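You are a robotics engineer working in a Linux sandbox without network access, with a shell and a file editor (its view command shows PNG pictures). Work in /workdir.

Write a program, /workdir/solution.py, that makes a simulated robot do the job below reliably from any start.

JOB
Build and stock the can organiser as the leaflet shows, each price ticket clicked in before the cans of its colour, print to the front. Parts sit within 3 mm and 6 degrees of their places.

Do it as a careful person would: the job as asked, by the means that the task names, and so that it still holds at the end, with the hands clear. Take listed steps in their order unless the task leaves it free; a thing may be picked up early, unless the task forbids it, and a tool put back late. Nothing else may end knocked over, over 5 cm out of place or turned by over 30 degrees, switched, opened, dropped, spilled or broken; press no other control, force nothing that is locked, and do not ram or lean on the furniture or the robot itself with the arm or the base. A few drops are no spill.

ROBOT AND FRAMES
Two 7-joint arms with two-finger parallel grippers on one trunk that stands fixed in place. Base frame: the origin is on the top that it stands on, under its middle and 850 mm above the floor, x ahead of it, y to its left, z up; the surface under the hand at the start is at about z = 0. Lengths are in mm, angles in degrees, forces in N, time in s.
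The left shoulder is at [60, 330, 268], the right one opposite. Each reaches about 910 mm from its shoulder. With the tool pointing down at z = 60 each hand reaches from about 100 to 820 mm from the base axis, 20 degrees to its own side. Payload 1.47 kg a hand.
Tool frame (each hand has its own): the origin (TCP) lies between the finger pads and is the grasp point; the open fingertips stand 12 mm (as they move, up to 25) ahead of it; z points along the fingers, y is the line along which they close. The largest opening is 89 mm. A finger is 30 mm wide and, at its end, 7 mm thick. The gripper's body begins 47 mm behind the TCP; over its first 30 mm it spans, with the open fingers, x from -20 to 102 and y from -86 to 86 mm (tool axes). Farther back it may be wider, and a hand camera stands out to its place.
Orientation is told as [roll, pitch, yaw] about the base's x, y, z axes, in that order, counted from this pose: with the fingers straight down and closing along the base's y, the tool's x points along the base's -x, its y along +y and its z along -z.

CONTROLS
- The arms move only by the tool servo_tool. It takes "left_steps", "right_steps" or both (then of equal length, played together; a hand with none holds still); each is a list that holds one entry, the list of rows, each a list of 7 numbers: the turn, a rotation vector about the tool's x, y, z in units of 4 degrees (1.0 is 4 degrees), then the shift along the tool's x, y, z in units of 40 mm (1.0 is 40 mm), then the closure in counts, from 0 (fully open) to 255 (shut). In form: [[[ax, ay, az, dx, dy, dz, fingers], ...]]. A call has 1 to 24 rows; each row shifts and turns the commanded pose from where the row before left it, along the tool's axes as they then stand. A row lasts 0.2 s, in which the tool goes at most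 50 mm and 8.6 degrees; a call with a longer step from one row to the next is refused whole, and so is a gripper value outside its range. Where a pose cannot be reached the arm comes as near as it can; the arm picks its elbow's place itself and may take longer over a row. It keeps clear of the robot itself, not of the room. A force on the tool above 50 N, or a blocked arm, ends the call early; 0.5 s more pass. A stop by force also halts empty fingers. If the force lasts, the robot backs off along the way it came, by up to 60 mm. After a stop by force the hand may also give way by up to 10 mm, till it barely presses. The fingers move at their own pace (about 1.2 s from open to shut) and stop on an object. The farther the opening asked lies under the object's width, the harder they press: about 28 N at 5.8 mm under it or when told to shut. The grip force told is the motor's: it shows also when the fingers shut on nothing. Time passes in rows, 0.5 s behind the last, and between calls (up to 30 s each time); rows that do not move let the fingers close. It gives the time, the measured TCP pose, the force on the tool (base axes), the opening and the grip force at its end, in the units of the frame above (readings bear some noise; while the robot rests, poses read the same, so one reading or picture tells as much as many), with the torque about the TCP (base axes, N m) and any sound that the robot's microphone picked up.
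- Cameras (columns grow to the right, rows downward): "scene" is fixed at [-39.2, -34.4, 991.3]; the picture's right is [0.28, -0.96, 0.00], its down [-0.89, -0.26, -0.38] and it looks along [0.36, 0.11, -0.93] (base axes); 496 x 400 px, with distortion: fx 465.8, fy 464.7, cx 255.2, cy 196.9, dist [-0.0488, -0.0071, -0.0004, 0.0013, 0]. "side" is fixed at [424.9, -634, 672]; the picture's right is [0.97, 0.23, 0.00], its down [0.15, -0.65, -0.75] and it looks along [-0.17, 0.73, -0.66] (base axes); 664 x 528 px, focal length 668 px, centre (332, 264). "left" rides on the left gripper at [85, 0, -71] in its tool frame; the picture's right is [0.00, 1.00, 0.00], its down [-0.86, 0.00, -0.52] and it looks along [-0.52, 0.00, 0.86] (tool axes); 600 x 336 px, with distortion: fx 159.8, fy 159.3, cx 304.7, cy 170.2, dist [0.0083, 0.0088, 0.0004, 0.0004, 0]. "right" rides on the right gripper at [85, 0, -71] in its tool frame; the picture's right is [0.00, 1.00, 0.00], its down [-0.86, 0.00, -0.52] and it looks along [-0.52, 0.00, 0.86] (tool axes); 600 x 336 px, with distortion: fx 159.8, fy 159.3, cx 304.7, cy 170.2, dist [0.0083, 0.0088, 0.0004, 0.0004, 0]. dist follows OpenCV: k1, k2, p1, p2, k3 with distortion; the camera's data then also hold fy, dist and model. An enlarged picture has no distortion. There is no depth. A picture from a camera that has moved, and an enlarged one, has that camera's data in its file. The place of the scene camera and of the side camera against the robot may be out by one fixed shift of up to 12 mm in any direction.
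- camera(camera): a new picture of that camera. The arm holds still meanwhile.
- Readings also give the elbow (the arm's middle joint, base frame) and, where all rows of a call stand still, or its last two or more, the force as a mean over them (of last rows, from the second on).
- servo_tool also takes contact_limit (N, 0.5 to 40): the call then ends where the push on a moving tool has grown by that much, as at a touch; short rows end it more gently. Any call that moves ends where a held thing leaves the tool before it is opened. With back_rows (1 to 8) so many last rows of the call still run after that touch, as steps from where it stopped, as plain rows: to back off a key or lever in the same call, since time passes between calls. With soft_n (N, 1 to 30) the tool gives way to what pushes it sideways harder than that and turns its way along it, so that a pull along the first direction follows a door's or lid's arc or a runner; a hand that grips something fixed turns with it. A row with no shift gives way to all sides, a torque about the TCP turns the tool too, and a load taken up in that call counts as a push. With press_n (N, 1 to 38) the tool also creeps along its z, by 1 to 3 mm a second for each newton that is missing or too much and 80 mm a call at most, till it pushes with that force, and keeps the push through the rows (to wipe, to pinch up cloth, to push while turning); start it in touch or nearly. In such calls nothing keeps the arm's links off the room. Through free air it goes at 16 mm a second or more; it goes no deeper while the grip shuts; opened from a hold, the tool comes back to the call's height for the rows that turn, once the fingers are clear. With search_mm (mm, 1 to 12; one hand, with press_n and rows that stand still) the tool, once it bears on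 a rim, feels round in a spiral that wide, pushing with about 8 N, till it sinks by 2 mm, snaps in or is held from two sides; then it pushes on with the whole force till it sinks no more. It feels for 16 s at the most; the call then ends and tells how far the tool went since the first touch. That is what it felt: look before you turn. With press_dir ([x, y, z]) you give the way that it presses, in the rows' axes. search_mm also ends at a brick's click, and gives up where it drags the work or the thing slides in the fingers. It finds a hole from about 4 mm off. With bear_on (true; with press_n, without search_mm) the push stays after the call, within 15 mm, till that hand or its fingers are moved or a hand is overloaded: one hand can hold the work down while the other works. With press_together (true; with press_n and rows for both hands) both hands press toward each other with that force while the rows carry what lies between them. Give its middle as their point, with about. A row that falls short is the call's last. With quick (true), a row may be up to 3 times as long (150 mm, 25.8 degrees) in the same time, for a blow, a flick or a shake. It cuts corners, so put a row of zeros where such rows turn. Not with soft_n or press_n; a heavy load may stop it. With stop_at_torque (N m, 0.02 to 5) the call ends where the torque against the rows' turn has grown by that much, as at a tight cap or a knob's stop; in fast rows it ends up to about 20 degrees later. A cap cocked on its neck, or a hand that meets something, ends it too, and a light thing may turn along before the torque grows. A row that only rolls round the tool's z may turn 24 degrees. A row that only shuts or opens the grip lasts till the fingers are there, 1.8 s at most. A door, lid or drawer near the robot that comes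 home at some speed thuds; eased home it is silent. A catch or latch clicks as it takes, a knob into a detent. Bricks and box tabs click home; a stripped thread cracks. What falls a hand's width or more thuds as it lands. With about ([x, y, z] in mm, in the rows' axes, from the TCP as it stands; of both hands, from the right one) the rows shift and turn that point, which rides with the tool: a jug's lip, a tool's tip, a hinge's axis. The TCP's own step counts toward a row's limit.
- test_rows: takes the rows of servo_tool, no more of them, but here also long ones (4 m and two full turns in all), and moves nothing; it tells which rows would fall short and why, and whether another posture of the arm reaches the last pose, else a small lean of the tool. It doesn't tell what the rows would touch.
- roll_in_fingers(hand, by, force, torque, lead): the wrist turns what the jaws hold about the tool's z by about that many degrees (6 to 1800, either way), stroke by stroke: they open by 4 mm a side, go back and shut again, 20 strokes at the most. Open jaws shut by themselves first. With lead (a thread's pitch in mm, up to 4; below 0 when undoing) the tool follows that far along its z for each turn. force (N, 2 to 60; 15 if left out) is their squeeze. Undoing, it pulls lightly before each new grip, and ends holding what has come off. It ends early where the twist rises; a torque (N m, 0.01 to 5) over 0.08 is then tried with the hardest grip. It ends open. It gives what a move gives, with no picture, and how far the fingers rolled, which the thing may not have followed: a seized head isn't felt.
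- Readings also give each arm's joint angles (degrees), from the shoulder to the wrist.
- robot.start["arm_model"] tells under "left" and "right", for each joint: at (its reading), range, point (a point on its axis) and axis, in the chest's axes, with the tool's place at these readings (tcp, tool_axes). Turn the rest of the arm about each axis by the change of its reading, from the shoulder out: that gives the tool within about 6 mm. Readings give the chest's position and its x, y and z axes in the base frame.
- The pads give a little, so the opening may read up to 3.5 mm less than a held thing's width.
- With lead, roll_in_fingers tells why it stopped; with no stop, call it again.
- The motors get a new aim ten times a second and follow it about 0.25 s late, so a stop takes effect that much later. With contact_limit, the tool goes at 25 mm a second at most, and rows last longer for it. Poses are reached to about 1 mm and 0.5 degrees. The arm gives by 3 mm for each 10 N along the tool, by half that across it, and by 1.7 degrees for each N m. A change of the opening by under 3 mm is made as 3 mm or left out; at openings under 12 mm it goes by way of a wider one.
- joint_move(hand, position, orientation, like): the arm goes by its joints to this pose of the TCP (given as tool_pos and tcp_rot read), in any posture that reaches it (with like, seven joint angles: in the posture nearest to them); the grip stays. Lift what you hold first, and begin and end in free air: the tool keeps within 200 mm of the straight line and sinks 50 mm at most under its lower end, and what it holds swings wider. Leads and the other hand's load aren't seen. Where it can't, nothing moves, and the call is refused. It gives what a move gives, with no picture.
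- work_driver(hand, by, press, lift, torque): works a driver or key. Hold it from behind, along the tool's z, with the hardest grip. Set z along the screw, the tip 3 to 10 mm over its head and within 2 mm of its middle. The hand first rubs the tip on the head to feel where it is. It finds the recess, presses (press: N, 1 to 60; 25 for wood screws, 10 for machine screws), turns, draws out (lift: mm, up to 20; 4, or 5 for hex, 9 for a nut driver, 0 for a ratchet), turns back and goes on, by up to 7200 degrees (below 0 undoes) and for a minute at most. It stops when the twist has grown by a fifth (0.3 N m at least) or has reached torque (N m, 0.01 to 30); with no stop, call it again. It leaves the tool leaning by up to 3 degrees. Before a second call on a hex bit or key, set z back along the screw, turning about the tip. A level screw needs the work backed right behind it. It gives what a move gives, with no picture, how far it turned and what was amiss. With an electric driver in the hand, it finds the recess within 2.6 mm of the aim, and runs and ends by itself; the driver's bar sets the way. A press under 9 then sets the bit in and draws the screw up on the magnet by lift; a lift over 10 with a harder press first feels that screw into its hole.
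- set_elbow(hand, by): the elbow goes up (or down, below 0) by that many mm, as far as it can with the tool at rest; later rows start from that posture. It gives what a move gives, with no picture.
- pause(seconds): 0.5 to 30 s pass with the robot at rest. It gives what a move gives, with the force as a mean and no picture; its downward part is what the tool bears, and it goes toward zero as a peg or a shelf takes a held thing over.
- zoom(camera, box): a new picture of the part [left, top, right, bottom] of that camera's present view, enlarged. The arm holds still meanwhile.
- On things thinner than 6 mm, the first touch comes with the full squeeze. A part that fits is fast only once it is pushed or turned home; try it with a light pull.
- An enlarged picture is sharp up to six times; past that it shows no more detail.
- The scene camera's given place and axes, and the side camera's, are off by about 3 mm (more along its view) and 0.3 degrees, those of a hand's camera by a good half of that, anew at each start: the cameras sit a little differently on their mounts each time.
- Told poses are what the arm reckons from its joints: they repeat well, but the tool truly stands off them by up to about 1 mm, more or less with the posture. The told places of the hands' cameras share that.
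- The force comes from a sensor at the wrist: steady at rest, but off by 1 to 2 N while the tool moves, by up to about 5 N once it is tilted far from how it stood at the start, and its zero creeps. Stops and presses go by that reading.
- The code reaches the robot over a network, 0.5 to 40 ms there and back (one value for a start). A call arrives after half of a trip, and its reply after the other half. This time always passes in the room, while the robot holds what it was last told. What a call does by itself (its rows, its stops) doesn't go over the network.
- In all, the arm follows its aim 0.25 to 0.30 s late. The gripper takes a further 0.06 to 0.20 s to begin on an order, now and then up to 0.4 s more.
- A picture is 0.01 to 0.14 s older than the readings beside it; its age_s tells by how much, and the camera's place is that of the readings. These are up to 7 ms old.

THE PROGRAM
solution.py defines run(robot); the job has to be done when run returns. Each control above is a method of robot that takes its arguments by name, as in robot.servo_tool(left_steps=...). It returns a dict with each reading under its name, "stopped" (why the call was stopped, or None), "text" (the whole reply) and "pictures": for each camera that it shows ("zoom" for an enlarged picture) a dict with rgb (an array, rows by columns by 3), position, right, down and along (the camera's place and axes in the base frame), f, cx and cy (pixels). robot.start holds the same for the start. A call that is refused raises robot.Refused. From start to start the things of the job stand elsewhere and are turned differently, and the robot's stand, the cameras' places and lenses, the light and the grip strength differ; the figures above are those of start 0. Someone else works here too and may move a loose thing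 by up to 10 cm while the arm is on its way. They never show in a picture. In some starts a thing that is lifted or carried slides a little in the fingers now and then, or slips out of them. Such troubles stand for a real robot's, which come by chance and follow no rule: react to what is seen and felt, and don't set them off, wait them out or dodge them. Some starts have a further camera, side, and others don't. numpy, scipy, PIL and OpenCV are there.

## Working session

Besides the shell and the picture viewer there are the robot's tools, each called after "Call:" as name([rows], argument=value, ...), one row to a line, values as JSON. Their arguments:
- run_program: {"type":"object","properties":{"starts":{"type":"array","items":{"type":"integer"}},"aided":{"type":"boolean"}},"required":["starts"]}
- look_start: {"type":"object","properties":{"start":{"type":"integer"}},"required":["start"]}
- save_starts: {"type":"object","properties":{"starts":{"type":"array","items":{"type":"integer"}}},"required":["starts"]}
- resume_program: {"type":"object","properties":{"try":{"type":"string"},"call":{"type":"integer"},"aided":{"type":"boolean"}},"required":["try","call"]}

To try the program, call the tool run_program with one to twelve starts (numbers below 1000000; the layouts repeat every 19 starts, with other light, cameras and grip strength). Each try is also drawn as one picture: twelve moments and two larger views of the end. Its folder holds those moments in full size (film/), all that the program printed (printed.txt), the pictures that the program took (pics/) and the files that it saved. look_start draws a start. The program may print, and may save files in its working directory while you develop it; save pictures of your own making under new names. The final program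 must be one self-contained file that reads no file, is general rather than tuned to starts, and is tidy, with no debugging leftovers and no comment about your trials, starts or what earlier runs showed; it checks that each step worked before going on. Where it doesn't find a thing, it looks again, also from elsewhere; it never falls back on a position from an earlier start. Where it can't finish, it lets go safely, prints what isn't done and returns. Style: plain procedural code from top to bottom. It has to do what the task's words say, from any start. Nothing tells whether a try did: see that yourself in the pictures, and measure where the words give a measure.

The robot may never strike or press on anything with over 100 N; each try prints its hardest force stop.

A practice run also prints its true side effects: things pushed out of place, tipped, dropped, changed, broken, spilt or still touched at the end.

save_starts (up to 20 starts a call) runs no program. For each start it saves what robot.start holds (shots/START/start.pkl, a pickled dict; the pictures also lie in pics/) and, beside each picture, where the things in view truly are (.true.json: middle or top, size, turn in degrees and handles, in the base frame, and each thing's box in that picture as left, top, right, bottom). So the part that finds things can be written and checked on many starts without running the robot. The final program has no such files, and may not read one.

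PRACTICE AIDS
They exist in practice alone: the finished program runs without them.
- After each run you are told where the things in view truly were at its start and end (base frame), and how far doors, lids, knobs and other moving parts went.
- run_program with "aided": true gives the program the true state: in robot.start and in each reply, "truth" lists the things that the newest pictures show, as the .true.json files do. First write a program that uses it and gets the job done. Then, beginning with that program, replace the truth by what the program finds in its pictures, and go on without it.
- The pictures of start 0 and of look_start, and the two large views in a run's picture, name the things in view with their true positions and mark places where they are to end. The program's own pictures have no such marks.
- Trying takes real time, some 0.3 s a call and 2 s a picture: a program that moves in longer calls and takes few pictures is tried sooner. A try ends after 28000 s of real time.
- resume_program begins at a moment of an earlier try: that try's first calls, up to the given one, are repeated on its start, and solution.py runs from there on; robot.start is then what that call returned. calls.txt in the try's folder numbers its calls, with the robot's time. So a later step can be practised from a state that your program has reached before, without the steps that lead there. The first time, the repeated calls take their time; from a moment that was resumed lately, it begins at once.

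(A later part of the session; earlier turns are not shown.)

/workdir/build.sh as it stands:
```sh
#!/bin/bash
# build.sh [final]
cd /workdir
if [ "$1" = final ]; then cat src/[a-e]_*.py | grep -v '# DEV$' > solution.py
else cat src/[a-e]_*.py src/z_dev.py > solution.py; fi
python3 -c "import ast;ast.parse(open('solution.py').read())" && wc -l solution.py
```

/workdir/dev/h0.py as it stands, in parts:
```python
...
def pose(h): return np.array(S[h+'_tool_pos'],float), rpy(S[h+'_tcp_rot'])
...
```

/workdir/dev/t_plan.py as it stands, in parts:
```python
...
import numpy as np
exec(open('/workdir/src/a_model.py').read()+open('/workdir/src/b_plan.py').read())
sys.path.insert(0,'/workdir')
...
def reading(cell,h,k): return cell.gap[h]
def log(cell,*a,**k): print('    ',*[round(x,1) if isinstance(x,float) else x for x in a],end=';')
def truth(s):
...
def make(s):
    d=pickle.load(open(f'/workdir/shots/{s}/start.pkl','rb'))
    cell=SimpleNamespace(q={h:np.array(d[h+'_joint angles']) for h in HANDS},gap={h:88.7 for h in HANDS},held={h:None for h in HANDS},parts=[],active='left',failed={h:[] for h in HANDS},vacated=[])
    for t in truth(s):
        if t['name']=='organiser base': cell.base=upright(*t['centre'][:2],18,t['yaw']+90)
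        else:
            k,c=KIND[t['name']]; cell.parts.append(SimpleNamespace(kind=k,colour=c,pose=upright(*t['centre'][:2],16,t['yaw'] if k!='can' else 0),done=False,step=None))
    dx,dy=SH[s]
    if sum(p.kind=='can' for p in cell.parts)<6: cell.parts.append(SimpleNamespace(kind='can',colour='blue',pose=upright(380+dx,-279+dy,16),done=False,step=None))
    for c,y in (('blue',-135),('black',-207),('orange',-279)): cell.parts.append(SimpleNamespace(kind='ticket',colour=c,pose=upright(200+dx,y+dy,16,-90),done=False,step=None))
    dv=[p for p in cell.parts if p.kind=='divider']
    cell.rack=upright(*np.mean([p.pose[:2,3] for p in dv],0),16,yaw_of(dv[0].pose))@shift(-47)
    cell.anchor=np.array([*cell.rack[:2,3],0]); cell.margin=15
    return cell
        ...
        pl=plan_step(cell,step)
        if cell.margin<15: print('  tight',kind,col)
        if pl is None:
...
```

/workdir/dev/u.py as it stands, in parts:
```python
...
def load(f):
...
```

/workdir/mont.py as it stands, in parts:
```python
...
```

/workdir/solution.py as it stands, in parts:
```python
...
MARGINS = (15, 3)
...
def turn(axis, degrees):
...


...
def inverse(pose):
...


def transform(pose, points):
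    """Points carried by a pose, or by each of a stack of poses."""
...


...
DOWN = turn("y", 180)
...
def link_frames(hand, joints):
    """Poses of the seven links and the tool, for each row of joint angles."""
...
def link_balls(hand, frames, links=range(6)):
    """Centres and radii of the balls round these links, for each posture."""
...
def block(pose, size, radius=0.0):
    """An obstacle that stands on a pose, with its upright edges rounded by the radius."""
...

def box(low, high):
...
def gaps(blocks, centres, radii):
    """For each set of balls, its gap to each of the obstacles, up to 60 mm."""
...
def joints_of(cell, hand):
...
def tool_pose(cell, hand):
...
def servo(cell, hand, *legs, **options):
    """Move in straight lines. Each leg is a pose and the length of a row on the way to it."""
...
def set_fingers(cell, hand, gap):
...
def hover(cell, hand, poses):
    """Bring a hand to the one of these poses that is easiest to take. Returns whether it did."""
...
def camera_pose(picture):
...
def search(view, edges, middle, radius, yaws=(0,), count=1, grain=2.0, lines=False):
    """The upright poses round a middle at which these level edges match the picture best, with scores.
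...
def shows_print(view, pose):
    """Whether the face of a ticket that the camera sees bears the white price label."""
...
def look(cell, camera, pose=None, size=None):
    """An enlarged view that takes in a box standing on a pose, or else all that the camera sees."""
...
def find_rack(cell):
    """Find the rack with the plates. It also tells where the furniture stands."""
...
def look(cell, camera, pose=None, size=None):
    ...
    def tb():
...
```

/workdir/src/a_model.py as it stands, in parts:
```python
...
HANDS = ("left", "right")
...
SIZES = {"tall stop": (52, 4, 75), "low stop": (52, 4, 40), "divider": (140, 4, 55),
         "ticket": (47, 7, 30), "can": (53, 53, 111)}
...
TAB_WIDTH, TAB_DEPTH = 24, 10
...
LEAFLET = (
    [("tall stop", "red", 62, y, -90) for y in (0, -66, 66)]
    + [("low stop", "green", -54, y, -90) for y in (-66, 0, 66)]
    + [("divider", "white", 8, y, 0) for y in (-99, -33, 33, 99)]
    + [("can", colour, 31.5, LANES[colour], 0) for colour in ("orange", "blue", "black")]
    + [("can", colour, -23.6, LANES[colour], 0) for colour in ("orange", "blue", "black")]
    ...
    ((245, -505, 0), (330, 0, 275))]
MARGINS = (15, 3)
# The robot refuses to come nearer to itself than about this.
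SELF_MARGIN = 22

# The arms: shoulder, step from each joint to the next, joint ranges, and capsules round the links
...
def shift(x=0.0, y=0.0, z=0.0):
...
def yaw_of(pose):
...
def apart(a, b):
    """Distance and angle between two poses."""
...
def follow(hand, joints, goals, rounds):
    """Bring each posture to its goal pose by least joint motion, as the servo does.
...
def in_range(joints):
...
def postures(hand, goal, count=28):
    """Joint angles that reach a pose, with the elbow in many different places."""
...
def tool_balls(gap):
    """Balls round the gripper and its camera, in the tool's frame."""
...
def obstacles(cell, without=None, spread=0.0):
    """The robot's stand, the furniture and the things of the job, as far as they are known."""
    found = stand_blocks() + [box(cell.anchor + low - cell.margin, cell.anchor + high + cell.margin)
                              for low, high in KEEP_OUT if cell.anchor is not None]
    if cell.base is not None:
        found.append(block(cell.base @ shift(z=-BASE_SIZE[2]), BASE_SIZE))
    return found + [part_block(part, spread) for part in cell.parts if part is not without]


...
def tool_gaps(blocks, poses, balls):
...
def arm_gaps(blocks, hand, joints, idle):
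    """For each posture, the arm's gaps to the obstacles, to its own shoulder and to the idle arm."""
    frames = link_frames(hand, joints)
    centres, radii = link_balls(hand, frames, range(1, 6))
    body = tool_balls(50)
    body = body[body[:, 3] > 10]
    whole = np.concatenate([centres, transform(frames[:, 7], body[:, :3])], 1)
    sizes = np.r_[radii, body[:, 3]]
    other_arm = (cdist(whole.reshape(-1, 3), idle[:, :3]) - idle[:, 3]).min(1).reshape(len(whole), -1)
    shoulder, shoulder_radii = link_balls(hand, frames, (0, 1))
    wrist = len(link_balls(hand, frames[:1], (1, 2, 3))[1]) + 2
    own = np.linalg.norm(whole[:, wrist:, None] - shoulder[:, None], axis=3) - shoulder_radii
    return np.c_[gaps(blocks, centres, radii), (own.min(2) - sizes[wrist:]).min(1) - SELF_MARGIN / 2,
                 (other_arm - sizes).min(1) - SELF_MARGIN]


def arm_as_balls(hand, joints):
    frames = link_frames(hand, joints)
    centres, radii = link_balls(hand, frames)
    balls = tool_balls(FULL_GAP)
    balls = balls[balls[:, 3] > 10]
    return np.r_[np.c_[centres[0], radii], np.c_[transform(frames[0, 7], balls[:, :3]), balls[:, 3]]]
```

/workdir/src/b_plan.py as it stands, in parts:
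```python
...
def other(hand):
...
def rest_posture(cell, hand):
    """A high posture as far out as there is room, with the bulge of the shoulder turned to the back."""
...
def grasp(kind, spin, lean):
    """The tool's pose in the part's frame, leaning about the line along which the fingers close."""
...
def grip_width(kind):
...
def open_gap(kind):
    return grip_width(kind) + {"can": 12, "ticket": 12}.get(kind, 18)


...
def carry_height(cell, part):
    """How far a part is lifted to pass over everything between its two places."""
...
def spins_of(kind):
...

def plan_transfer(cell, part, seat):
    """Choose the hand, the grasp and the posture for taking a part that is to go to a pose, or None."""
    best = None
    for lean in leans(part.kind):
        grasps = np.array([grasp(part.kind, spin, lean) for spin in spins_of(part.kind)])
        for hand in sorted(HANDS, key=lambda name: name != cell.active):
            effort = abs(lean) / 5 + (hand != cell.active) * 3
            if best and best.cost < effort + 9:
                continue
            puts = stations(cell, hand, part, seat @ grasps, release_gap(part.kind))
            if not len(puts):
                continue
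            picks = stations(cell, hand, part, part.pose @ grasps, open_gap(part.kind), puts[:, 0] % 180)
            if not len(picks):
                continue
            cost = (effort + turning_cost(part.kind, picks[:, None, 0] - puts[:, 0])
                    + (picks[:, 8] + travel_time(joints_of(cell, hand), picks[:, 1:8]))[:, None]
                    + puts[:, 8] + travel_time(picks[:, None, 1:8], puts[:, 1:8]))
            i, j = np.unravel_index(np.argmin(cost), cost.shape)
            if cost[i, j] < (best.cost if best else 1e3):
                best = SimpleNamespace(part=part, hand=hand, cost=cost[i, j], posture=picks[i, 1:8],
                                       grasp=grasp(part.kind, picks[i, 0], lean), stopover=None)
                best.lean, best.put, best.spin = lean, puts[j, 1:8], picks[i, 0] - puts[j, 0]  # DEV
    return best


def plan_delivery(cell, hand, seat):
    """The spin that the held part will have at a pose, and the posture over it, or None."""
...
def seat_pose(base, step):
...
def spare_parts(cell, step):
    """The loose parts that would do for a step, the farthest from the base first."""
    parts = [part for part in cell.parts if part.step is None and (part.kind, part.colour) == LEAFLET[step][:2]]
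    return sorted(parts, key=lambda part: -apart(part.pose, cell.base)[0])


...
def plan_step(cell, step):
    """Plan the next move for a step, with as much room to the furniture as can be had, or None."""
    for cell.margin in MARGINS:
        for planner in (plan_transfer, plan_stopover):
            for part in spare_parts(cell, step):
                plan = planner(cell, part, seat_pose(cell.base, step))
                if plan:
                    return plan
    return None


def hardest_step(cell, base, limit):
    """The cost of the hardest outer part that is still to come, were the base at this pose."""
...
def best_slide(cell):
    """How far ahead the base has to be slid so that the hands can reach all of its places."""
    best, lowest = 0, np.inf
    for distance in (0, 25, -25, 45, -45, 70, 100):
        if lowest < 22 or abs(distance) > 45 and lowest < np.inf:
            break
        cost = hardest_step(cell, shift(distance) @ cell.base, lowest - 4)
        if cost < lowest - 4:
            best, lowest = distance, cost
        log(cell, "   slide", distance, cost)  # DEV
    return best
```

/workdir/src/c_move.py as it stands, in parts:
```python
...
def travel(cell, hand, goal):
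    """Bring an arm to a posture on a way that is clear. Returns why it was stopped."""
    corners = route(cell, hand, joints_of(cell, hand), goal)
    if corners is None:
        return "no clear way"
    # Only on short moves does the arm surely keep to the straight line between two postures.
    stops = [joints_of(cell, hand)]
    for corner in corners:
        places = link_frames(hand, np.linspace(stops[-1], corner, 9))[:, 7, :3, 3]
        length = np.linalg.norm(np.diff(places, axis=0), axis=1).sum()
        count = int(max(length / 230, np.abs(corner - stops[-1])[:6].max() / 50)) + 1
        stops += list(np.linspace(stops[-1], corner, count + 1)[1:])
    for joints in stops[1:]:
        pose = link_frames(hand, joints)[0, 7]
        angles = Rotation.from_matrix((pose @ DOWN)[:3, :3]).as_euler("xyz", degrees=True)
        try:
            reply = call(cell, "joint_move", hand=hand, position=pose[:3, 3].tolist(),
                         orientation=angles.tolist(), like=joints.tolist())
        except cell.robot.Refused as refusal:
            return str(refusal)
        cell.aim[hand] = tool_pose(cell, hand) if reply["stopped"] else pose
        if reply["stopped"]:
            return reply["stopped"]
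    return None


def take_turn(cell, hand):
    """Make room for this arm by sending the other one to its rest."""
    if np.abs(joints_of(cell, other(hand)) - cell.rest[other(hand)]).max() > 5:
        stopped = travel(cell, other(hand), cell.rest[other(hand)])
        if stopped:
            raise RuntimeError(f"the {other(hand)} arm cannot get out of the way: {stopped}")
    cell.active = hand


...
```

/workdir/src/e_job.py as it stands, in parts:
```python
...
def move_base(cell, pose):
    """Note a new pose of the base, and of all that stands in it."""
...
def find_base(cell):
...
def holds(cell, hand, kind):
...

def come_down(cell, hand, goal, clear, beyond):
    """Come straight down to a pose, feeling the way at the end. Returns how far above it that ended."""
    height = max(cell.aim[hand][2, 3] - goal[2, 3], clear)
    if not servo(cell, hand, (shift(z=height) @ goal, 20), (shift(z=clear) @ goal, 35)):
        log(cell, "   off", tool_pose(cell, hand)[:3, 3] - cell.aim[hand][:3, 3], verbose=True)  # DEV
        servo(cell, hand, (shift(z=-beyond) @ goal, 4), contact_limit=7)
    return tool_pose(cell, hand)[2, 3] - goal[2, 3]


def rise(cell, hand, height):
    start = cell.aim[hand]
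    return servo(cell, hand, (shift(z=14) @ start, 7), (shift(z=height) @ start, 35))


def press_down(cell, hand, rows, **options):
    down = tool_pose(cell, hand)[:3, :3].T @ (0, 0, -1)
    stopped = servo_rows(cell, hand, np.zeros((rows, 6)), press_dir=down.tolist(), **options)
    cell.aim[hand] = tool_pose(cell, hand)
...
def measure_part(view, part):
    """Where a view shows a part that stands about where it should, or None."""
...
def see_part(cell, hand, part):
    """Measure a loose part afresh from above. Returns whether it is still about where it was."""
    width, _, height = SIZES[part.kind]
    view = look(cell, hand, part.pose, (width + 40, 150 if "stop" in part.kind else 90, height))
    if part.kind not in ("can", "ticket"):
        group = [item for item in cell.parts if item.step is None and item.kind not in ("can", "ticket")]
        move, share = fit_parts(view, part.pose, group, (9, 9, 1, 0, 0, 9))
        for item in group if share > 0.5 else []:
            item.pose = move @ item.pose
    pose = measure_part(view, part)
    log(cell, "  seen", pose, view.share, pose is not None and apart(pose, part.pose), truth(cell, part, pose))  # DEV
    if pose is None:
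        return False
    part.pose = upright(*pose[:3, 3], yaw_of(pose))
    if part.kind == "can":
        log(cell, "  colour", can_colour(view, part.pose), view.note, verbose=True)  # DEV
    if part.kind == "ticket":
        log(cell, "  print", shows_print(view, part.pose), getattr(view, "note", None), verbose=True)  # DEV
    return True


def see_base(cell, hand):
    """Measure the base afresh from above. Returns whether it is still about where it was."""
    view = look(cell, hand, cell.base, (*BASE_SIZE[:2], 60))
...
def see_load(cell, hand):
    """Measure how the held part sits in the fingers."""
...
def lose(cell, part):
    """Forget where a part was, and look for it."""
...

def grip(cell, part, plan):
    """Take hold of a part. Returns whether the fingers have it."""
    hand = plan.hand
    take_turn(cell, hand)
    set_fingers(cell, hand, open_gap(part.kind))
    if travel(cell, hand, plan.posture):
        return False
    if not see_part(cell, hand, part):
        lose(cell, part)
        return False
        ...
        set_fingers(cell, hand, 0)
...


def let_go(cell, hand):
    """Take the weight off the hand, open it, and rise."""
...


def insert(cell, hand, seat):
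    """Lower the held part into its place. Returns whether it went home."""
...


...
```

```bash
cd /workdir && cat > dev/t_why.py <<'EOF'
__name__='x'
exec(open('/workdir/dev/t_plan.py').read())
np.set_printoptions(suppress=True,precision=0,linewidth=200)
def why(cell,hand,part,pose,leans_,gap):
    blocks=obstacles(cell,part); idle=arm_as_balls(other(hand),cell.rest[other(hand)])
    for lean in leans_:
        for spin in (0,180):
            g=pose@grasp(part.kind,spin,lean)
            tg=np.min([tool_gaps(blocks,(shift(z=z)@g)[None],tool_balls(gap))[0] for z in (0,12,30,60)],0)
            H=carry_height(cell,part); top=j=postures(hand,shift(z=H)@g)
            if not len(top): continue
            worst=None; ok=np.ones(len(top),bool); ag=np.ones(len(top))
            for z in np.linspace(H,0,4):
                j,r,a=follow(hand,j,shift(z=z)@g,3); ok&=r&in_range(j); ag=np.minimum(ag,a)
                G=arm_gaps(blocks,hand,j,idle); worst=G if worst is None else np.minimum(worst,G)
            if not ok.any(): print(hand,lean,spin,'range'); continue
            k=np.argmax(np.where(ok,worst.min(1),-99))
            if tg.min()>-3: print(hand,lean,spin,'tool %.0f(b%d)'%(tg.min(),tg.argmin()),'blocks %.0f(b%d) own %.0f idle %.0f ag %.2f'%(worst[k,:-2].min(),worst[k,:-2].argmin(),worst[k,-2],worst[k,-1],ag[k]),j[k])
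cell=make(1); cell.rest={h:rest_posture(cell,h) for h in HANDS}
cell.parts=[p for p in cell.parts if p.kind!='tall stop']
p=max([p for p in cell.parts if p.kind=='low stop'],key=lambda p:p.pose[1,3]); print(p.pose[:3,3])
why(cell,'left',p,p.pose,(0,15,-15,30,-30,45,-45),22)
for d in (45,55):
    cell=make(4); cell.rest={h:rest_posture(cell,h) for h in HANDS}; cell.base=shift(d)@cell.base
    cell.parts=[SimpleNamespace(kind=LEAFLET[i][0],pose=seat_pose(cell.base,i)) for i in range(19)]
    p=cell.parts[-1]; print(p.pose[:3,3])
    for h in HANDS: why(cell,h,p,p.pose,(0,7,-7,10,-10,14,-14),53)
EOF
python3 dev/t_why.py
```

```text
[197. 386.  16.]
left 15 180 range
left -15 0 range
left 45 0 range
left -45 180 range
[222. 328.  18.]
left 0 0 range
left 0 180 range
left 7 0 range
left 7 180 range
left -7 0 range
left -7 180 range
left 10 180 range
left -10 0 range
left 14 180 range
left -14 0 range
right 7 180 tool 2(b34) blocks 17(b12) own 266 idle 6 ag 0.19 [ 52.  61.  46.  68. -50.  69.  99.]
right 10 180 tool 4(b36) blocks 23(b12) own 266 idle -6 ag 0.20 [ 53.  60.  45.  69. -53.  69. 101.]
right 14 180 tool 4(b36) blocks 24(b4) own 266 idle -23 ag 0.21 [ 55.  59.  45.  70. -56.  69. 104.]
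[232. 328.  18.]
left 0 0 range
left 0 180 range
left 7 0 tool 1(b4) blocks 41(b34) own 1 idle 472 ag 0.26 [  50.  -77.  -70.  176.  -64.   84. -133.]
left 7 180 range
left -7 0 range
left 10 0 tool -1(b34) blocks 39(b34) own 6 idle 465 ag 0.26 [  43.  -56.  -58.  175.  -49.   66. -143.]
left 10 180 range
left -10 0 range
left 14 180 range
left -14 0 range
right 7 0 tool 1(b4) blocks 38(b12) own 261 idle -13 ag 0.12 [  60.   58.   24.   61.  -15.   67. -102.]
right 7 180 tool 2(b34) blocks 19(b12) own 266 idle 15 ag 0.18 [-127.  -60. -137.   67.  -48.   68.   97.]
right 10 0 tool -1(b34) blocks 39(b34) own 258 idle -8 ag 0.10 [  66.   57.   11.   58.   -0.   68. -109.]
right 10 180 tool 4(b36) blocks 19(b12) own 266 idle 4 ag 0.19 [ 53.  60.  45.  68. -53.  69. 100.]
right 14 180 tool 4(b36) blocks 26(b12) own 266 idle -13 ag 0.21 [ 54.  59.  44.  69. -56.  69. 103.]
```

```bash
cd /workdir && cat > dev/x_probe.py <<'EOF'


def run(robot):
    cell = SimpleNamespace(robot=robot, readings=dict(robot.start), heard=[], parts=[], base=None, anchor=None,
                           margin=MARGINS[0], active="right", corrections={}, failed={h: [] for h in HANDS},
                           held=dict.fromkeys(HANDS), counts=dict.fromkeys(HANDS, 0))
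    cell.aim = {hand: tool_pose(cell, hand) for hand in HANDS}
    cell.mounts = {hand: inverse(cell.aim[hand]) @ camera_pose(robot.start["pictures"][hand]) for hand in HANDS}
    raised = cell.aim["right"].copy()
    raised[[0, 2], 3] = 380, 370
    servo(cell, "right", (raised, 45))
    find_rack(cell)
    cell.rest = {hand: rest_posture(cell, hand) for hand in HANDS}
    out = []
    for hand, start, target in (("left", (290, 300), (60, 330)), ("right", (290, 250), (60, 330)), ("right", (260, -20), (0, 0))):
        set_fingers(cell, hand, 22)
        for yaw in (0, 90, 180):
            for lean in (0, 30, 50) if hand == "left" else (0, 40) if target[1] else (0,):
                p = shift(*start, 230) @ turn("y", lean) @ turn("z", yaw) @ DOWN
                if not hover(cell, hand, [p]): continue
                for z in (45,):
                    d = np.array([*np.subtract(target, start), 0.]); d /= np.linalg.norm(d)
                    first = p[:3, :3].T @ (d * 50 + (0, 0, z - 230))
                    loc = p[:3, :3].T @ (d * 7)
                    rows = [[0, 0, 0, *(first / 40), 0]] + [[0, 0, 0, *(loc / 40), 0]] * 23
                    rows = [[*map(float, r[:6]), cell.counts[hand]] for r in rows]
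                    r = robot.test_rows(**{hand + "_steps": [rows]})
                    out.append(dict(hand=hand, q=joints_of(cell, hand), idle=joints_of(cell, other(hand)), p=p, d=d, z=z, lean=lean, yaw=yaw, text=r["text"]))
    with open("probe.pkl", "wb") as f: _pickle.dump(out, f)
EOF
./build.sh && cat dev/x_probe.py >> solution.py
cat > dev/t_probe.py <<'EOF'
exec(open('/workdir/dev/rp.py').read())
import re
old=[box((-110, -28, 0), (65, 28, 105)), block(shift(), (92, 92, 95), 46),block(shift(12, -4, 100) @ turn("y", -15.3), (70, 70, 900), 35),block(shift(60, 330), (100, 100, 168), 50), block(shift(60,330), (128, 128, 20), 64)]
for o in pickle.load(open(sorted(glob.glob('runs/*/probe.pkl'))[-1],'rb')):
    m=re.search(r'\(row (\d+): ([^;]*); short by ([\d.]+)',o['text'])
    if not m: print(o['text'][:150]); continue
    n,sh=int(m.group(1)),float(m.group(3))
    hand=o['hand']; q=o['q'][None]; a=o['d']*50+(0,0,o['z']-230)
    for k in np.linspace(0,1,8): q,_,_=follow(hand,q,shift(*(a*k))@o['p'],3)
    for dist in np.linspace(0,7*(n-1)-sh,8): q,_,_=follow(hand,q,shift(*(a+o['d']*dist))@o['p'],3)
    idle=arm_as_balls(other(hand),o['idle'])
    fr=link_frames(hand,q); c,r=link_balls(hand,fr,range(2,6)); tb=tool_balls(22); tc=transform(fr[:,7],tb[:,:3])
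    G=arm_gaps([],hand,q,idle)[0]+(SELF_MARGIN/2,SELF_MARGIN)
    print(hand,o['yaw'],o['lean'],n,m.group(2)[:40],'tcp',fr[0,7,:3,3].round(),'own/idle',G.round(),'tool',gaps(old,tc,tb[:,3])[0].round(),'arm',gaps(old,c,r)[0].min().round(),'j4',q[0,3].round())
EOF
```

```text
1472 solution.py
```

Call:
run_program(starts=[0])

```text
start 0: the program ran to its end; ended at 77 s after 56 calls; force stops 0; side effects: none; picture: runs/019_start0/film.png
truly, at the start (base frame, mm): organiser base middle [287.0, 57.0, 9.0], turned -89.0 degrees; lane divider middle [355.0, 391.0, 39.0], turned 0.0 degrees; lane divider middle [355.0, 335.0, 39.0], turned 0.0 degrees; lane divider middle [355.0, 279.0, 39.0], turned 0.0 degrees; lane divider middle [355.0, 223.0, 39.0], turned 0.0 degrees; low stop middle [205.0, 379.0, 31.0], turned -90.0 degrees; low stop middle [205.0, 307.0, 31.0], turned -90.0 degrees; low stop middle [205.0, 235.0, 31.0], turned -90.0 degrees; tall stop middle [250.0, 379.0, 49.0], turned -90.0 degrees; tall stop middle [250.0, 307.0, 49.0], turned -90.0 degrees; tall stop middle [250.0, 235.0, 49.0], turned -90.0 degrees; stout can middle [285.0, -274.0, 72.0], turned 4.0 degrees; stout can middle [375.0, -124.0, 72.0], turned -21.0 degrees; pale ale can middle [276.0, -130.0, 72.0], turned 29.0 degrees; pale ale can middle [380.0, -196.0, 72.0], turned 4.0 degrees; pilsner can middle [280.0, -202.0, 72.0], turned 54.0 degrees
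truly, at the end (base frame, mm): organiser base middle [287.0, 57.0, 9.0], turned -89.0 degrees; lane divider middle [355.0, 391.0, 39.0], turned 0.0 degrees; lane divider middle [355.0, 335.0, 39.0], turned 0.0 degrees; lane divider middle [355.0, 279.0, 39.0], turned 0.0 degrees; lane divider middle [355.0, 223.0, 39.0], turned 0.0 degrees; low stop middle [205.0, 379.0, 31.0], turned -90.0 degrees; low stop middle [205.0, 307.0, 31.0], turned -90.0 degrees; low stop middle [205.0, 235.0, 31.0], turned -90.0 degrees; tall stop middle [250.0, 379.0, 49.0], turned -90.0 degrees; tall stop middle [250.0, 307.0, 49.0], turned -90.0 degrees; tall stop middle [250.0, 235.0, 49.0], turned -90.0 degrees; stout can middle [285.0, -274.0, 72.0], turned 4.0 degrees; stout can middle [375.0, -124.0, 72.0], turned -21.0 degrees; pale ale can middle [276.0, -130.0, 72.0], turned 29.0 degrees; pale ale can middle [380.0, -196.0, 72.0], turned 4.0 degrees; pilsner can middle [280.0, -202.0, 72.0], turned 54.0 degrees
```

```bash
cd /workdir && python3 dev/t_probe.py | sed 's/  */ /g'
```

```text
left 0 0 1 the arm would meet the robot's body tcp [246. 306. 45.] own/idle [ 22. 463.] tool [60. 60. 60. 26. 60.] arm 60.0 j4 184.0
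left 0 30 10 the arm would meet the robot's body tcp [185. 314. 45.] own/idle [ 17. 457.] tool [60. 60. 60. 17. 38.] arm 60.0 j4 169.0
left 0 50 12 the arm would meet the robot's body tcp [174. 315. 45.] own/idle [ 31. 480.] tool [60. 60. 60. 36. 30.] arm 60.0 j4 157.0
left 90 0 3 joint 4 at its end (1 is at the shoulder tcp [231. 308. 45.] own/idle [ 8. 461.] tool [60. 60. 60. 60. 60.] arm 60.0 j4 188.0
left 90 30 11 the arm would meet the robot's body tcp [175. 315. 45.] own/idle [ 42. 461.] tool [60. 60. 60. 36. 28.] arm 60.0 j4 173.0
left 90 50 11 the arm would meet the robot's body tcp [175. 315. 45.] own/idle [ 61. 461.] tool [60. 60. 60. 36. 31.] arm 60.0 j4 157.0
left 180 0 3 joint 4 at its end (1 is at the shoulder tcp [231. 308. 45.] own/idle [ 8. 461.] tool [60. 60. 60. 60. 60.] arm 60.0 j4 188.0
left 180 30 12 the arm would meet the robot's body tcp [168. 316. 45.] own/idle [ 55. 461.] tool [60. 60. 60. 33. 23.] arm 60.0 j4 174.0
left 180 50 11 the arm would meet the robot's body tcp [175. 315. 45.] own/idle [ 97. 461.] tool [60. 60. 60. 37. 31.] arm 60.0 j4 157.0
right 0 0 5 the arm would meet the robot's body tcp [220. 274. 45.] own/idle [243. 26.] tool [60. 60. 60. 17. 60.] arm 38.0 j4 85.0
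right 90 0 9 the arm would meet the robot's body tcp [193. 284. 45.] own/idle [244. 38.] tool [60. 60. 60. 35. 54.] arm 16.0 j4 84.0
right 180 0 11 the arm would meet the other arm tcp [182. 287. 45.] own/idle [244. 26.] tool [60. 60. 60. 25. 46.] arm 18.0 j4 84.0
right 0 0 15 the arm would meet the robot's body tcp [120. -9. 45.] own/idle [127. 235.] tool [ 1. 11. -33. 60. 60.] arm 53.0 j4 158.0
right 90 0 18 the arm would meet the robot's body tcp [96. -7. 45.] own/idle [121. 232.] tool [-27. -7. -2. 60. 60.] arm 30.0 j4 159.0
right 180 0 22 the arm would meet the robot's body tcp [70. -5. 45.] own/idle [119. 226.] tool [-11. 8. -26. 60. 60.] arm 4.0 j4 159.0
```

```bash
cd /workdir && sed -i 's/if tg.min()>-3: print/if tg.min()>-30: print/' dev/t_why.py && python3 dev/t_why.py | head -16; python3 - <<'EOF'
__name__='x'
exec(open('/workdir/dev/t_plan.py').read())
cell=make(1); cell.rest={h:rest_posture(cell,h) for h in HANDS}
for i,b in enumerate(obstacles(cell)[:18]): print(i,b.middle.round(),end='; ')
EOF
```

```text
[197. 386.  16.]
left 15 180 range
left -15 0 range
left 45 0 range
left -45 180 range
[222. 328.  18.]
left 0 0 range
left 0 180 range
left 7 0 range
left 7 180 range
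left -7 0 range
left -7 180 range
left 10 0 tool -3(b4) blocks 39(b34) own -5 idle 473 ag 0.27 [  51.  -76.  -70.  175.  -61.   85. -133.]
left 10 180 range
left -10 0 range
left -10 180 tool -25(b31) blocks 39(b34) own 46 idle 473 ag 0.27 [ 51. -76. -70. 175. -61.  85.  47.]
0 [150.   0. -50.]; 1 [-22.   0.  52.]; 2 [ 0.  0. 48.]; 3 [-107.   -4.  534.]; 4 [ 60. 330.  84.]; 5 [ 60. 330.  15.]; 6 [  60. -330.   84.]; 7 [  60. -330.   15.]; 8 [422. 531. 500.]; 9 [125. 531.  90.]; 10 [ 96. 661. 500.]; 11 [ 667. -165.  500.]; 12 [ 458. -624.  140.]; 13 [ 233. -652.   68.]; 14 [534.  56.  30.]; 15 [548.  56.  65.]; 16 [566.  56. 100.]; 17 [583.  56. 138.]; 
```

```bash
cd /workdir && python3 - <<'EOF'
s=open('/workdir/dev/t_why.py').read()
s=s[:s.index('why(cell,\'left\'')]+"""
why(cell,'right',p,p.pose,(0,15,-15,30,-30,45,-45),22)
why(cell,'left',p,p.pose,(8,-8,20,-20,38,-38,55,-55),22)
for s in range(19):
    cell=make(s); p=max([p for p in cell.parts if p.kind=='low stop'],key=lambda p:p.pose[1,3]); print(s,p.pose[:2,3],end='; ')
"""
exec(s)
EOF
grep -h -E "^ *[0-9]+ #[0-9]+ v[0-9]+ [345] low" runs/016_start0/log.txt runs/017*/log.txt
```

```text
[197. 386.  16.]
right 15 0 tool 14(b8) blocks 35(b4) own 263 idle 5 ag 0.25 [-125.  -60. -142.   70.  -40.   47.   11.]
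right -15 180 tool 20(b4) blocks 35(b4) own 265 idle 5 ag 0.25 [  52.   62.   43.   70.  -46.   49. -167.]
right 30 0 tool 17(b4) blocks 29(b4) own 239 idle -1 ag 0.34 [71. 47.  9. 91. -3. 12. -9.]
right -30 180 tool 1(b24) blocks 29(b4) own 231 idle -1 ag 0.30 [ 82.  47.  -3.  90.  23.  14. 153.]
right 45 0 tool 13(b23) blocks 36(b4) own 216 idle -5 ag 0.17 [ 64.  50.  24.  98.  35. -13. -52.]
right -45 180 tool -19(b24) blocks 36(b4) own 215 idle -5 ag 0.04 [72. 51. 18. 85. 92. -8. 75.]
left 8 180 range
left -8 0 range
left 20 180 range
left -20 0 range
left 55 0 range
left -55 180 tool -19(b24) blocks -46(b8) own 6 idle 388 ag 0.23 [ 82. -12. -41. 175. -49.  70.  -6.]
0 [205. 379.]; 1 [197. 386.]; 2 [205. 375.]; 3 [187. 574.]; 4 [205. 579.]; 5 [259. 440.]; 6 [266. 596.]; 7 [208. 429.]; 8 [205. 579.]; 9 [201. 489.]; 10 [205. 529.]; 11 [240. 431.]; 12 [199. 536.]; 13 [205. 579.]; 14 [205. 429.]; 15 [246. 582.]; 16 [205. 579.]; 17 [205. 579.]; 18 [213. 396.];  153 #141 v39 3 low stop green right lean 15 spin 180.0 cost 8.9
 180 #163 v43 4 low stop green right lean 0 spin 0.00 cost 5.1
 207 #185 v47 5 low stop green right lean 0 spin 0.00 cost 1.8
 142 #124 v30 3 low stop green right lean 15 cost 8.9
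 168 #145 v34 4 low stop green right lean 0 cost 5.1
 191 #164 v38 5 low stop green right lean 0 cost 3.6
 142 #121 v31 3 low stop green left lean 0 cost 4.2
 167 #142 v35 4 low stop green left lean 15 cost 7.6
 194 #163 v39 5 low stop green right lean 15 cost 12.7
 143 #122 v28 3 low stop green right lean 15 cost 8.2
 170 #143 v32 4 low stop green right lean 0 cost 6.9
 196 #164 v36 5 low stop green right lean 0 cost 3.7
 162 #134 v30 3 low stop green left lean 15 cost 11.1
 190 #157 v34 4 low stop green left lean -15 cost 19.8
 222 #181 v38 5 low stop green right lean 30 cost 15.6
```

```bash
cd /workdir && python3 - <<'EOF'
p='src/a_model.py'; s=open(p).read()
s=s.replace('''MARGINS = (15, 3)
# The robot refuses to come nearer to itself than about this.
SELF_MARGIN = 22
''','''# Room to leave to the furniture and to the idle arm: as wanted, and at the least.
MARGINS = ((15, 22), (3, 18))
''')
s=s.replace("box(cell.anchor + low - cell.margin, cell.anchor + high + cell.margin)","box(cell.anchor + low - cell.margins[0], cell.anchor + high + cell.margins[0])")
s=s.replace('''.min(1) - SELF_MARGIN / 2,
                 (other_arm - sizes).min(1) - SELF_MARGIN]''','''.min(1) - 10,
                 (other_arm - sizes).min(1)]''')
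s=s.replace('''def arm_as_balls(hand, joints):
    frames''','''def arm_as_balls(cell, hand, joints):
    """An idle arm as balls, with the room that the robot keeps round it."""
    frames''')
s=s.replace('''    return np.r_[np.c_[centres[0], radii], np.c_[transform(frames[0, 7], balls[:, :3]), balls[:, 3]]]''','''    centres = np.r_[centres[0], transform(frames[0, 7], balls[:, :3])]
    return np.c_[centres, np.r_[radii, balls[:, 3]] + cell.margins[1]]''')
open(p,'w').write(s)
for p in ('src/b_plan.py','src/c_move.py','dev/t_why.py'):
    s=open(p).read(); s=s.replace('arm_as_balls(other','arm_as_balls(cell, other').replace('for cell.margin in','for cell.margins in'); open(p,'w').write(s)
p='dev/t_plan.py'; s=open(p).read(); s=s.replace('cell.margin=15','cell.margins=MARGINS[0]').replace('cell.margin<15','cell.margins!=MARGINS[0]'); open(p,'w').write(s)

p='src/b_plan.py'; s=open(p).read()
s=s.replace('def plan_transfer(cell, part, seat):','def plan_transfer(cell, part, seat, deeper=0):')
s=s.replace('''        grasps = np.array([grasp(part.kind, spin, lean) for spin in spins_of(part.kind)])''','''        grasps = shift(z=-deeper) @ np.array([grasp(part.kind, spin, lean) for spin in spins_of(part.kind)])''')
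s=s.replace("grasp=grasp(part.kind, picks[i, 0], lean), stopover=None)","grasp=shift(z=-deeper) @ grasp(part.kind, picks[i, 0], lean), stopover=None)")
s=s.replace('''    """The loose parts that would do for a step, the farthest from the base first."""
    parts = [part for part in cell.parts if part.step is None and (part.kind, part.colour) == LEAFLET[step][:2]]
    return sorted(parts, key=lambda part: -apart(part.pose, cell.base)[0])''','''    """The loose parts that would do for a step: one that is on the base, else the farthest first."""
    parts = [part for part in cell.parts if part.step is None and (part.kind, part.colour) == LEAFLET[step][:2]]
    return ([part for part in parts if apart(part.pose, cell.base)[0] < 120]
            or sorted(parts, key=lambda part: -apart(part.pose, cell.base)[0]))''')
s=s.replace('''(0, 25, -25, 45, -45, 70, 100):
        if lowest < 22 or abs(distance) > 45 and lowest < np.inf:
            break
        cost = hardest_step(cell, shift(distance) @ cell.base, lowest - 4)
        if cost < lowest - 4:
            best, lowest = distance, cost''','''(0, 25, -25, 45, -45, 62, 80, 100):
        if lowest < (30 if best == 0 else 22) or abs(distance) > 45 and lowest < np.inf:
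            break
        cost = hardest_step(cell, shift(distance) @ cell.base, lowest - 4)
        if cost < lowest - 4:
            best, lowest = distance, cost''')
s=s.replace('return grip_width(kind) + {"can": 12, "ticket": 12}.get(kind, 18)','return grip_width(kind) + {"can": 10, "ticket": 12}.get(kind, 18)')
open(p,'w').write(s)

p='src/c_move.py'; s=open(p).read()
s=s.replace('''    if corners is None:
        return "no clear way"''','''    if corners is None:
        log(cell, "NO WAY", hand, joints_of(cell, hand), goal)  # DEV
        return "no clear way"''')
s=s.replace('''            return str(refusal)''','''            log(cell, "REFUSED", hand, joints, str(refusal)[:200])  # DEV
            return str(refusal)''')
s=s.replace('''cannot get out of the way: {stopped}")
''','''cannot get out of the way: {stopped}")
        cell.rest[other(hand)] = joints_of(cell, other(hand))
''')
open(p,'w').write(s)

p='src/e_job.py'; s=open(p).read()
a=s.index('def come_down('); b=s.index('def rise(')
s=s[:a]+'''def come_down(cell, hand, goal, clear, beyond):
    """Come straight down to a pose, feeling the way at the end.

    Returns how far above it that ended, or None if the arm could not follow.
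    """
    height = max(cell.aim[hand][2, 3] - goal[2, 3], clear)
    stopped = servo(cell, hand, (shift(z=height) @ goal, 20), (shift(z=clear) @ goal, 35))
    log(cell, "   off", tool_pose(cell, hand)[:3, 3] - cell.aim[hand][:3, 3], verbose=True)  # DEV
    if not stopped:
        stopped = servo(cell, hand, (shift(z=-beyond) @ goal, 4), contact_limit=7)
    if not stopped and apart(tool_pose(cell, hand), cell.aim[hand])[0] > 3 + beyond:
        log(cell, "FELL SHORT", tool_pose(cell, hand), cell.aim[hand])  # DEV
        return None
    return tool_pose(cell, hand)[2, 3] - goal[2, 3]


'''+s[b:]
s=s.replace('''    if part.kind == "ticket":
        log(cell, "  print", shows_print(view, part.pose), getattr(view, "note", None), verbose=True)  # DEV
''','''    if part.kind == "ticket":
        from_front = transform(inverse(part.pose), [view.pose[:3, 3]])[0, 1] < 0
        if shows_print(view, part.pose) not in (from_front, None):
            part.pose = part.pose @ turn("z", 180)
            log(cell, "PRINT FLIPPED")  # DEV
        log(cell, "  print", shows_print(view, part.pose), getattr(view, "note", None), verbose=True)  # DEV
''')
a=s.index('def grip('); b=s.index('def let_go(')
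s=s[:a]+'''def grip(cell, plan):
    """Take hold of a part. Returns whether the fingers have it."""
    hand, part = plan.hand, plan.part
    take_turn(cell, hand)
    set_fingers(cell, hand, open_gap(part.kind))
    if travel(cell, hand, plan.posture):
        cell.failed[hand].append(plan.posture)
        return False
    before, over = part.pose, cell.aim[hand]
    if not see_part(cell, hand, part):
        lose(cell, part)
        return False
    if part.kind == "can":
        plan.grasp = turn("z", yaw_of(before) - yaw_of(part.pose)) @ plan.grasp
    elif apart(before, part.pose)[1] > 15:
        return False
    above = come_down(cell, hand, part.pose @ plan.grasp, 36, 0)
    if above is None:
        cell.failed[hand].append(plan.posture)
    elif above < 3:
        set_fingers(cell, hand, 0)
        log(cell, "  grip", reading(cell, hand, "finger_gap"), reading(cell, hand, "contact_force"), verbose=True)  # DEV
        if holds(cell, hand, part.kind):
            cell.held[hand] = SimpleNamespace(part=part, in_hand=inverse(plan.grasp))
            return True
    log(cell, "GRIP FAILED", tool_pose(cell, hand), reading(cell, hand, "finger_gap"))  # DEV
    set_fingers(cell, hand, open_gap(part.kind))
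    rise(cell, hand, over[2, 3] - cell.aim[hand][2, 3])
    return False


'''+s[b:]
a=s.index('def insert('); b=s.index('def run(')
s=s[:a]+'''def find_slot(cell, hand, goal):
    """Bring the tabs of the held part into their slots, feeling for them if need be."""
    kind = cell.held[hand].part.kind
    along = goal[:3, :3] @ (1, 0, 0) * (1, 1, 0)
    for offset in (0, 6, -6, 12, -12):
        aim = shift(*along * offset / np.linalg.norm(along)) @ goal
        above = come_down(cell, hand, aim, TAB_DEPTH + 16, 12)
        log(cell, "  down", above, offset, reading(cell, hand, "contact_force"), cell.heard)  # DEV
        if above is None or not holds(cell, hand, kind):
            return False
        if above < 4 or "sank" in press_down(cell, hand, 2, press_n=12, search_mm=4) or "snap" in cell.heard:
            return True
        servo(cell, hand, (shift(z=TAB_DEPTH + 16) @ aim, 7))
    return False


def insert(cell, hand, seat, click):
    """Lower the held part into its place. Returns whether it went home."""
    kind = cell.held[hand].part.kind
    goal = seat @ inverse(cell.held[hand].in_hand)
    cell.heard = []
    if kind == "can":
        above = come_down(cell, hand, goal, 90, 12)
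        log(cell, "  down", above, reading(cell, hand, "contact_force"), cell.heard)  # DEV
        return above is not None and above < 25 and holds(cell, hand, kind)
    if not find_slot(cell, hand, goal):
        return False
    for force in (14, 22, 32) if click else ():
        if "snap" not in cell.heard:
            press_down(cell, hand, 5, press_n=force)
    log(cell, "  seated", tool_pose(cell, hand)[:3, 3] - goal[:3, 3], cell.heard, verbose=True)  # DEV
    return not click or "snap" in cell.heard


def deliver(cell, hand, step, stopover):
    """Carry the held part to its seat, or to a stopover, and put it in. Returns whether it is there."""
    part = cell.held[hand].part
    for _ in range(4):
        plan = plan_delivery(cell, hand, seat_pose(cell.base, step) if stopover is None else stopover)
        if plan is None:
            raise RuntimeError("no delivery")
        take_turn(cell, hand)
        stopped = travel(cell, hand, plan[1])
        if not holds(cell, hand, part.kind):
            return False
        if stopped:
            cell.failed[hand].append(plan[1])
            continue
        if stopover is None and not see_base(cell, hand):
            find_base(cell)
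            continue
        see_load(cell, hand)
        over = cell.aim[hand]
        seat = (seat_pose(cell.base, step) if stopover is None else stopover) @ turn("z", plan[0])
        if insert(cell, hand, seat, click=part.kind == "ticket" and stopover is None):
            part.pose, part.step = seat, step if stopover is None else None
            let_go(cell, hand)
            return True
        see_load(cell, hand)  # DEV
        rise(cell, hand, over[2, 3] - cell.aim[hand][2, 3])
    raise RuntimeError("the part does not go in")


def sits_well(cell, hand, part):
    """Measure a part that has been put in. If it is off its place, it counts as loose again."""
    width, _, height = SIZES[part.kind]
    view = look(cell, hand, part.pose, (width + 20, 60, height))
    pose = measure_part(view, part)
    error = pose is not None and inverse(seat_pose(cell.base, part.step)) @ pose
    log(cell, "  check", error, pose is not None and np.degrees(error[1, 2]), view.share, truth(cell, part))  # DEV
    if pose is None:
        log(cell, "CHECK FAILED")  # DEV
    elif np.linalg.norm(error[:2, 3]) > (2 if part.kind == "can" else 3):
        log(cell, "OFF ITS PLACE")  # DEV
        part.pose, part.step = pose, None
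    return part.step is not None


def do_step(cell, step):
    for _ in range(6):
        plan = plan_step(cell, step)
        if not plan:
            raise RuntimeError("no plan")
        part = plan.part
        log(cell, step, part.kind, part.colour, plan.hand, "lean", plan.lean, "cost", plan.cost, plan.stopover)  # DEV
        if not grip(cell, plan):
            continue
        cell.vacated.append((part.kind, part.pose))
        rise(cell, plan.hand, carry_height(cell, part))
        if holds(cell, plan.hand, part.kind) and deliver(cell, plan.hand, step, plan.stopover):
            if plan.stopover is None and sits_well(cell, plan.hand, part):
                return
        else:
            cell.held[plan.hand] = None
            lose(cell, part)
    raise RuntimeError("the step failed")


def make_room(cell):
    """Slide the base, by the foot of a plate in it, to where the hands can reach all of its places."""
    goal = cell.base[0, 3] + best_slide(cell)
    handle = next(part for part in cell.parts if part.step == 0)
    for _ in range(3):
        slide = shift(goal - cell.base[0, 3])
        plan = abs(slide[0, 3]) > 5 and plan_transfer(cell, handle, slide @ handle.pose, deeper=28)
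        if plan and grip(cell, plan):
            start = tool_pose(cell, plan.hand)
            servo(cell, plan.hand, (slide @ shift(np.sign(slide[0, 3]) * 3) @ cell.aim[plan.hand], 2), contact_limit=38)
            log(cell, "  slid", tool_pose(cell, plan.hand)[:3, 3] - start[:3, 3], reading(cell, plan.hand, "contact_force"))  # DEV
            servo(cell, plan.hand, (shift(*(tool_pose(cell, plan.hand) - cell.aim[plan.hand])[:3, 3]) @ cell.aim[plan.hand], 2))
            move_base(cell, shift(*(tool_pose(cell, plan.hand) - start)[:2, 3]) @ cell.base)
            let_go(cell, plan.hand)
            if not see_base(cell, plan.hand):
                find_base(cell)


'''+s[b:]
s=s.replace('margin=MARGINS[0], active="right", corrections={},','margins=MARGINS[0], active="right", corrections={}, vacated=[], failed={hand: [] for hand in HANDS},')
open(p,'w').write(s)
EOF
./build.sh; export OMP_NUM_THREADS=1 OPENBLAS_NUM_THREADS=1; (python3 dev/t_plan.py 1 2 0 > /tmp/p1.txt 2>&1 & python3 dev/t_plan.py 4 8 10 9 > /tmp/p2.txt 2>&1; wait); cat /tmp/p1.txt /tmp/p2.txt | sed 's/  */ /g' | cut -c1-200; python3 -m pyflakes solution.py 2>&1 | head
```

```text
1522 solution.py
layout 1 rack [296. 308.] -3 base [266. 48.] -4
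 slide 0 10.7; slide 0 1.7
 low stop green left lean -45 spin 180 cost 27.0 park:2/3.3s pick:2/3.2s put:1/3.0s 1.7 
 tight low stop green
 ticket orange left lean -10 spin 0 cost 13.7 park:1/2.0s pick:2/5.5s put:1/1.4s 3.9 STOPOVER
layout 2 rack [312. 308.] 3 base [252. 72.] -95
 slide 0 12.3; slide 0 2.5
 ticket orange right lean -20 spin 0 cost 13.1 pick:1/1.8s put:1/1.0s 4.6 STOPOVER
layout 0 rack [308. 307.] 0 base [287. 57.] 1
 slide 0 10.4; slide 0 1.2
 ticket orange left lean -10 spin 0 cost 10.4 pick:1/4.6s put:1/1.4s 2.7 STOPOVER
layout 4 rack [308. 307.] 0 base [259. 265.] 2
 slide 0 inf; slide 25 inf; slide -25 inf; slide 45 inf; slide -45 inf; slide 62 24.5; slide 62 3.1
 ticket black left lean 7 spin 0 cost 24.4 pick:1/1.7s put:1/1.8s 0.6 
layout 8 rack [308. 307.] 0 base [256. 259.] 3
 slide 0 inf; slide 25 inf; slide -25 inf; slide 45 inf; slide -45 inf; slide 62 25.6; slide 62 3.2
 ticket black right lean 7 spin 0 cost 25.6 park:1/2.2s pick:2/5.5s put:1/2.4s 0.6 
layout 10 rack [308. 307.] 0 base [292. 208.] -3
 slide 0 28.2; slide 0 2.6
 ticket black right lean 7 spin 0 cost 24.4 pick:1/4.3s put:1/2.2s 0.5 
layout 9 rack [296. 307.] -5 base [266. 151.] -3
 slide 0 29.2; slide 0 5.8
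 low stop green left lean 45 spin 180 cost 32.2 park:1/2.9s pick:3/4.2s put:2/7.3s 1.2 
python3.13: No module named pyflakes
```

```bash
cd /workdir && python3 - <<'EOF'
p='src/b_plan.py'; s=open(p).read()
s=s.replace('''(0, 25, -25, 45, -45, 62, 80, 100):
        if lowest < (30 if best == 0 else 22) or''','''(0, 25, -25, 45, -45, 70, 100):
        if lowest < 22 or''')
open(p,'w').write(s)
EOF
./build.sh
cat > dev/sum.py <<'EOF'
import sys,glob,re
for d in sorted(glob.glob(f'/workdir/runs/{sys.argv[1]}_*'),key=lambda d:int(d.split('start')[1])):
    L=open(d+'/log.txt').read().splitlines()
    pr=open(d+'/printed.txt').read().strip()[-300:] if glob.glob(d+'/printed.txt') else ''
    s=int(d.split('start')[1]); print('==',s,'layout',s%19,L[-1].strip(),pr)
    step=''
    for l in L:
        m=re.match(r' *\d+ #\d+ v\d+ (\d+ \w.*?) lean',l)
        if m: step=m.group(1)
        bad=re.search(r'[A-Z]{4}|slid ',l) and '~' not in l
        m=re.search(r'  down (\S+)',l)
        if m and (m.group(1)=='None' or abs(float(m.group(1)))>4): bad=True
        m=re.search(r'load true d\((\S+) (\S+) (\S+)\) yaw (\S+) tilt (\S+)',l)
        if m and 'ticket' not in step and len(sys.argv)>2 and (max(abs(float(m.group(i))) for i in (1,2,3))>3.6 or abs(float(m.group(5)))>3): bad=True
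        m=re.search(r'moved \((\S+) ',l)
        if m and float(m.group(1))>6: bad=True
        if bad: print('  ',step,'|',re.sub(' +',' ',l)[:190])
EOF
```

```text
1522 solution.py
```

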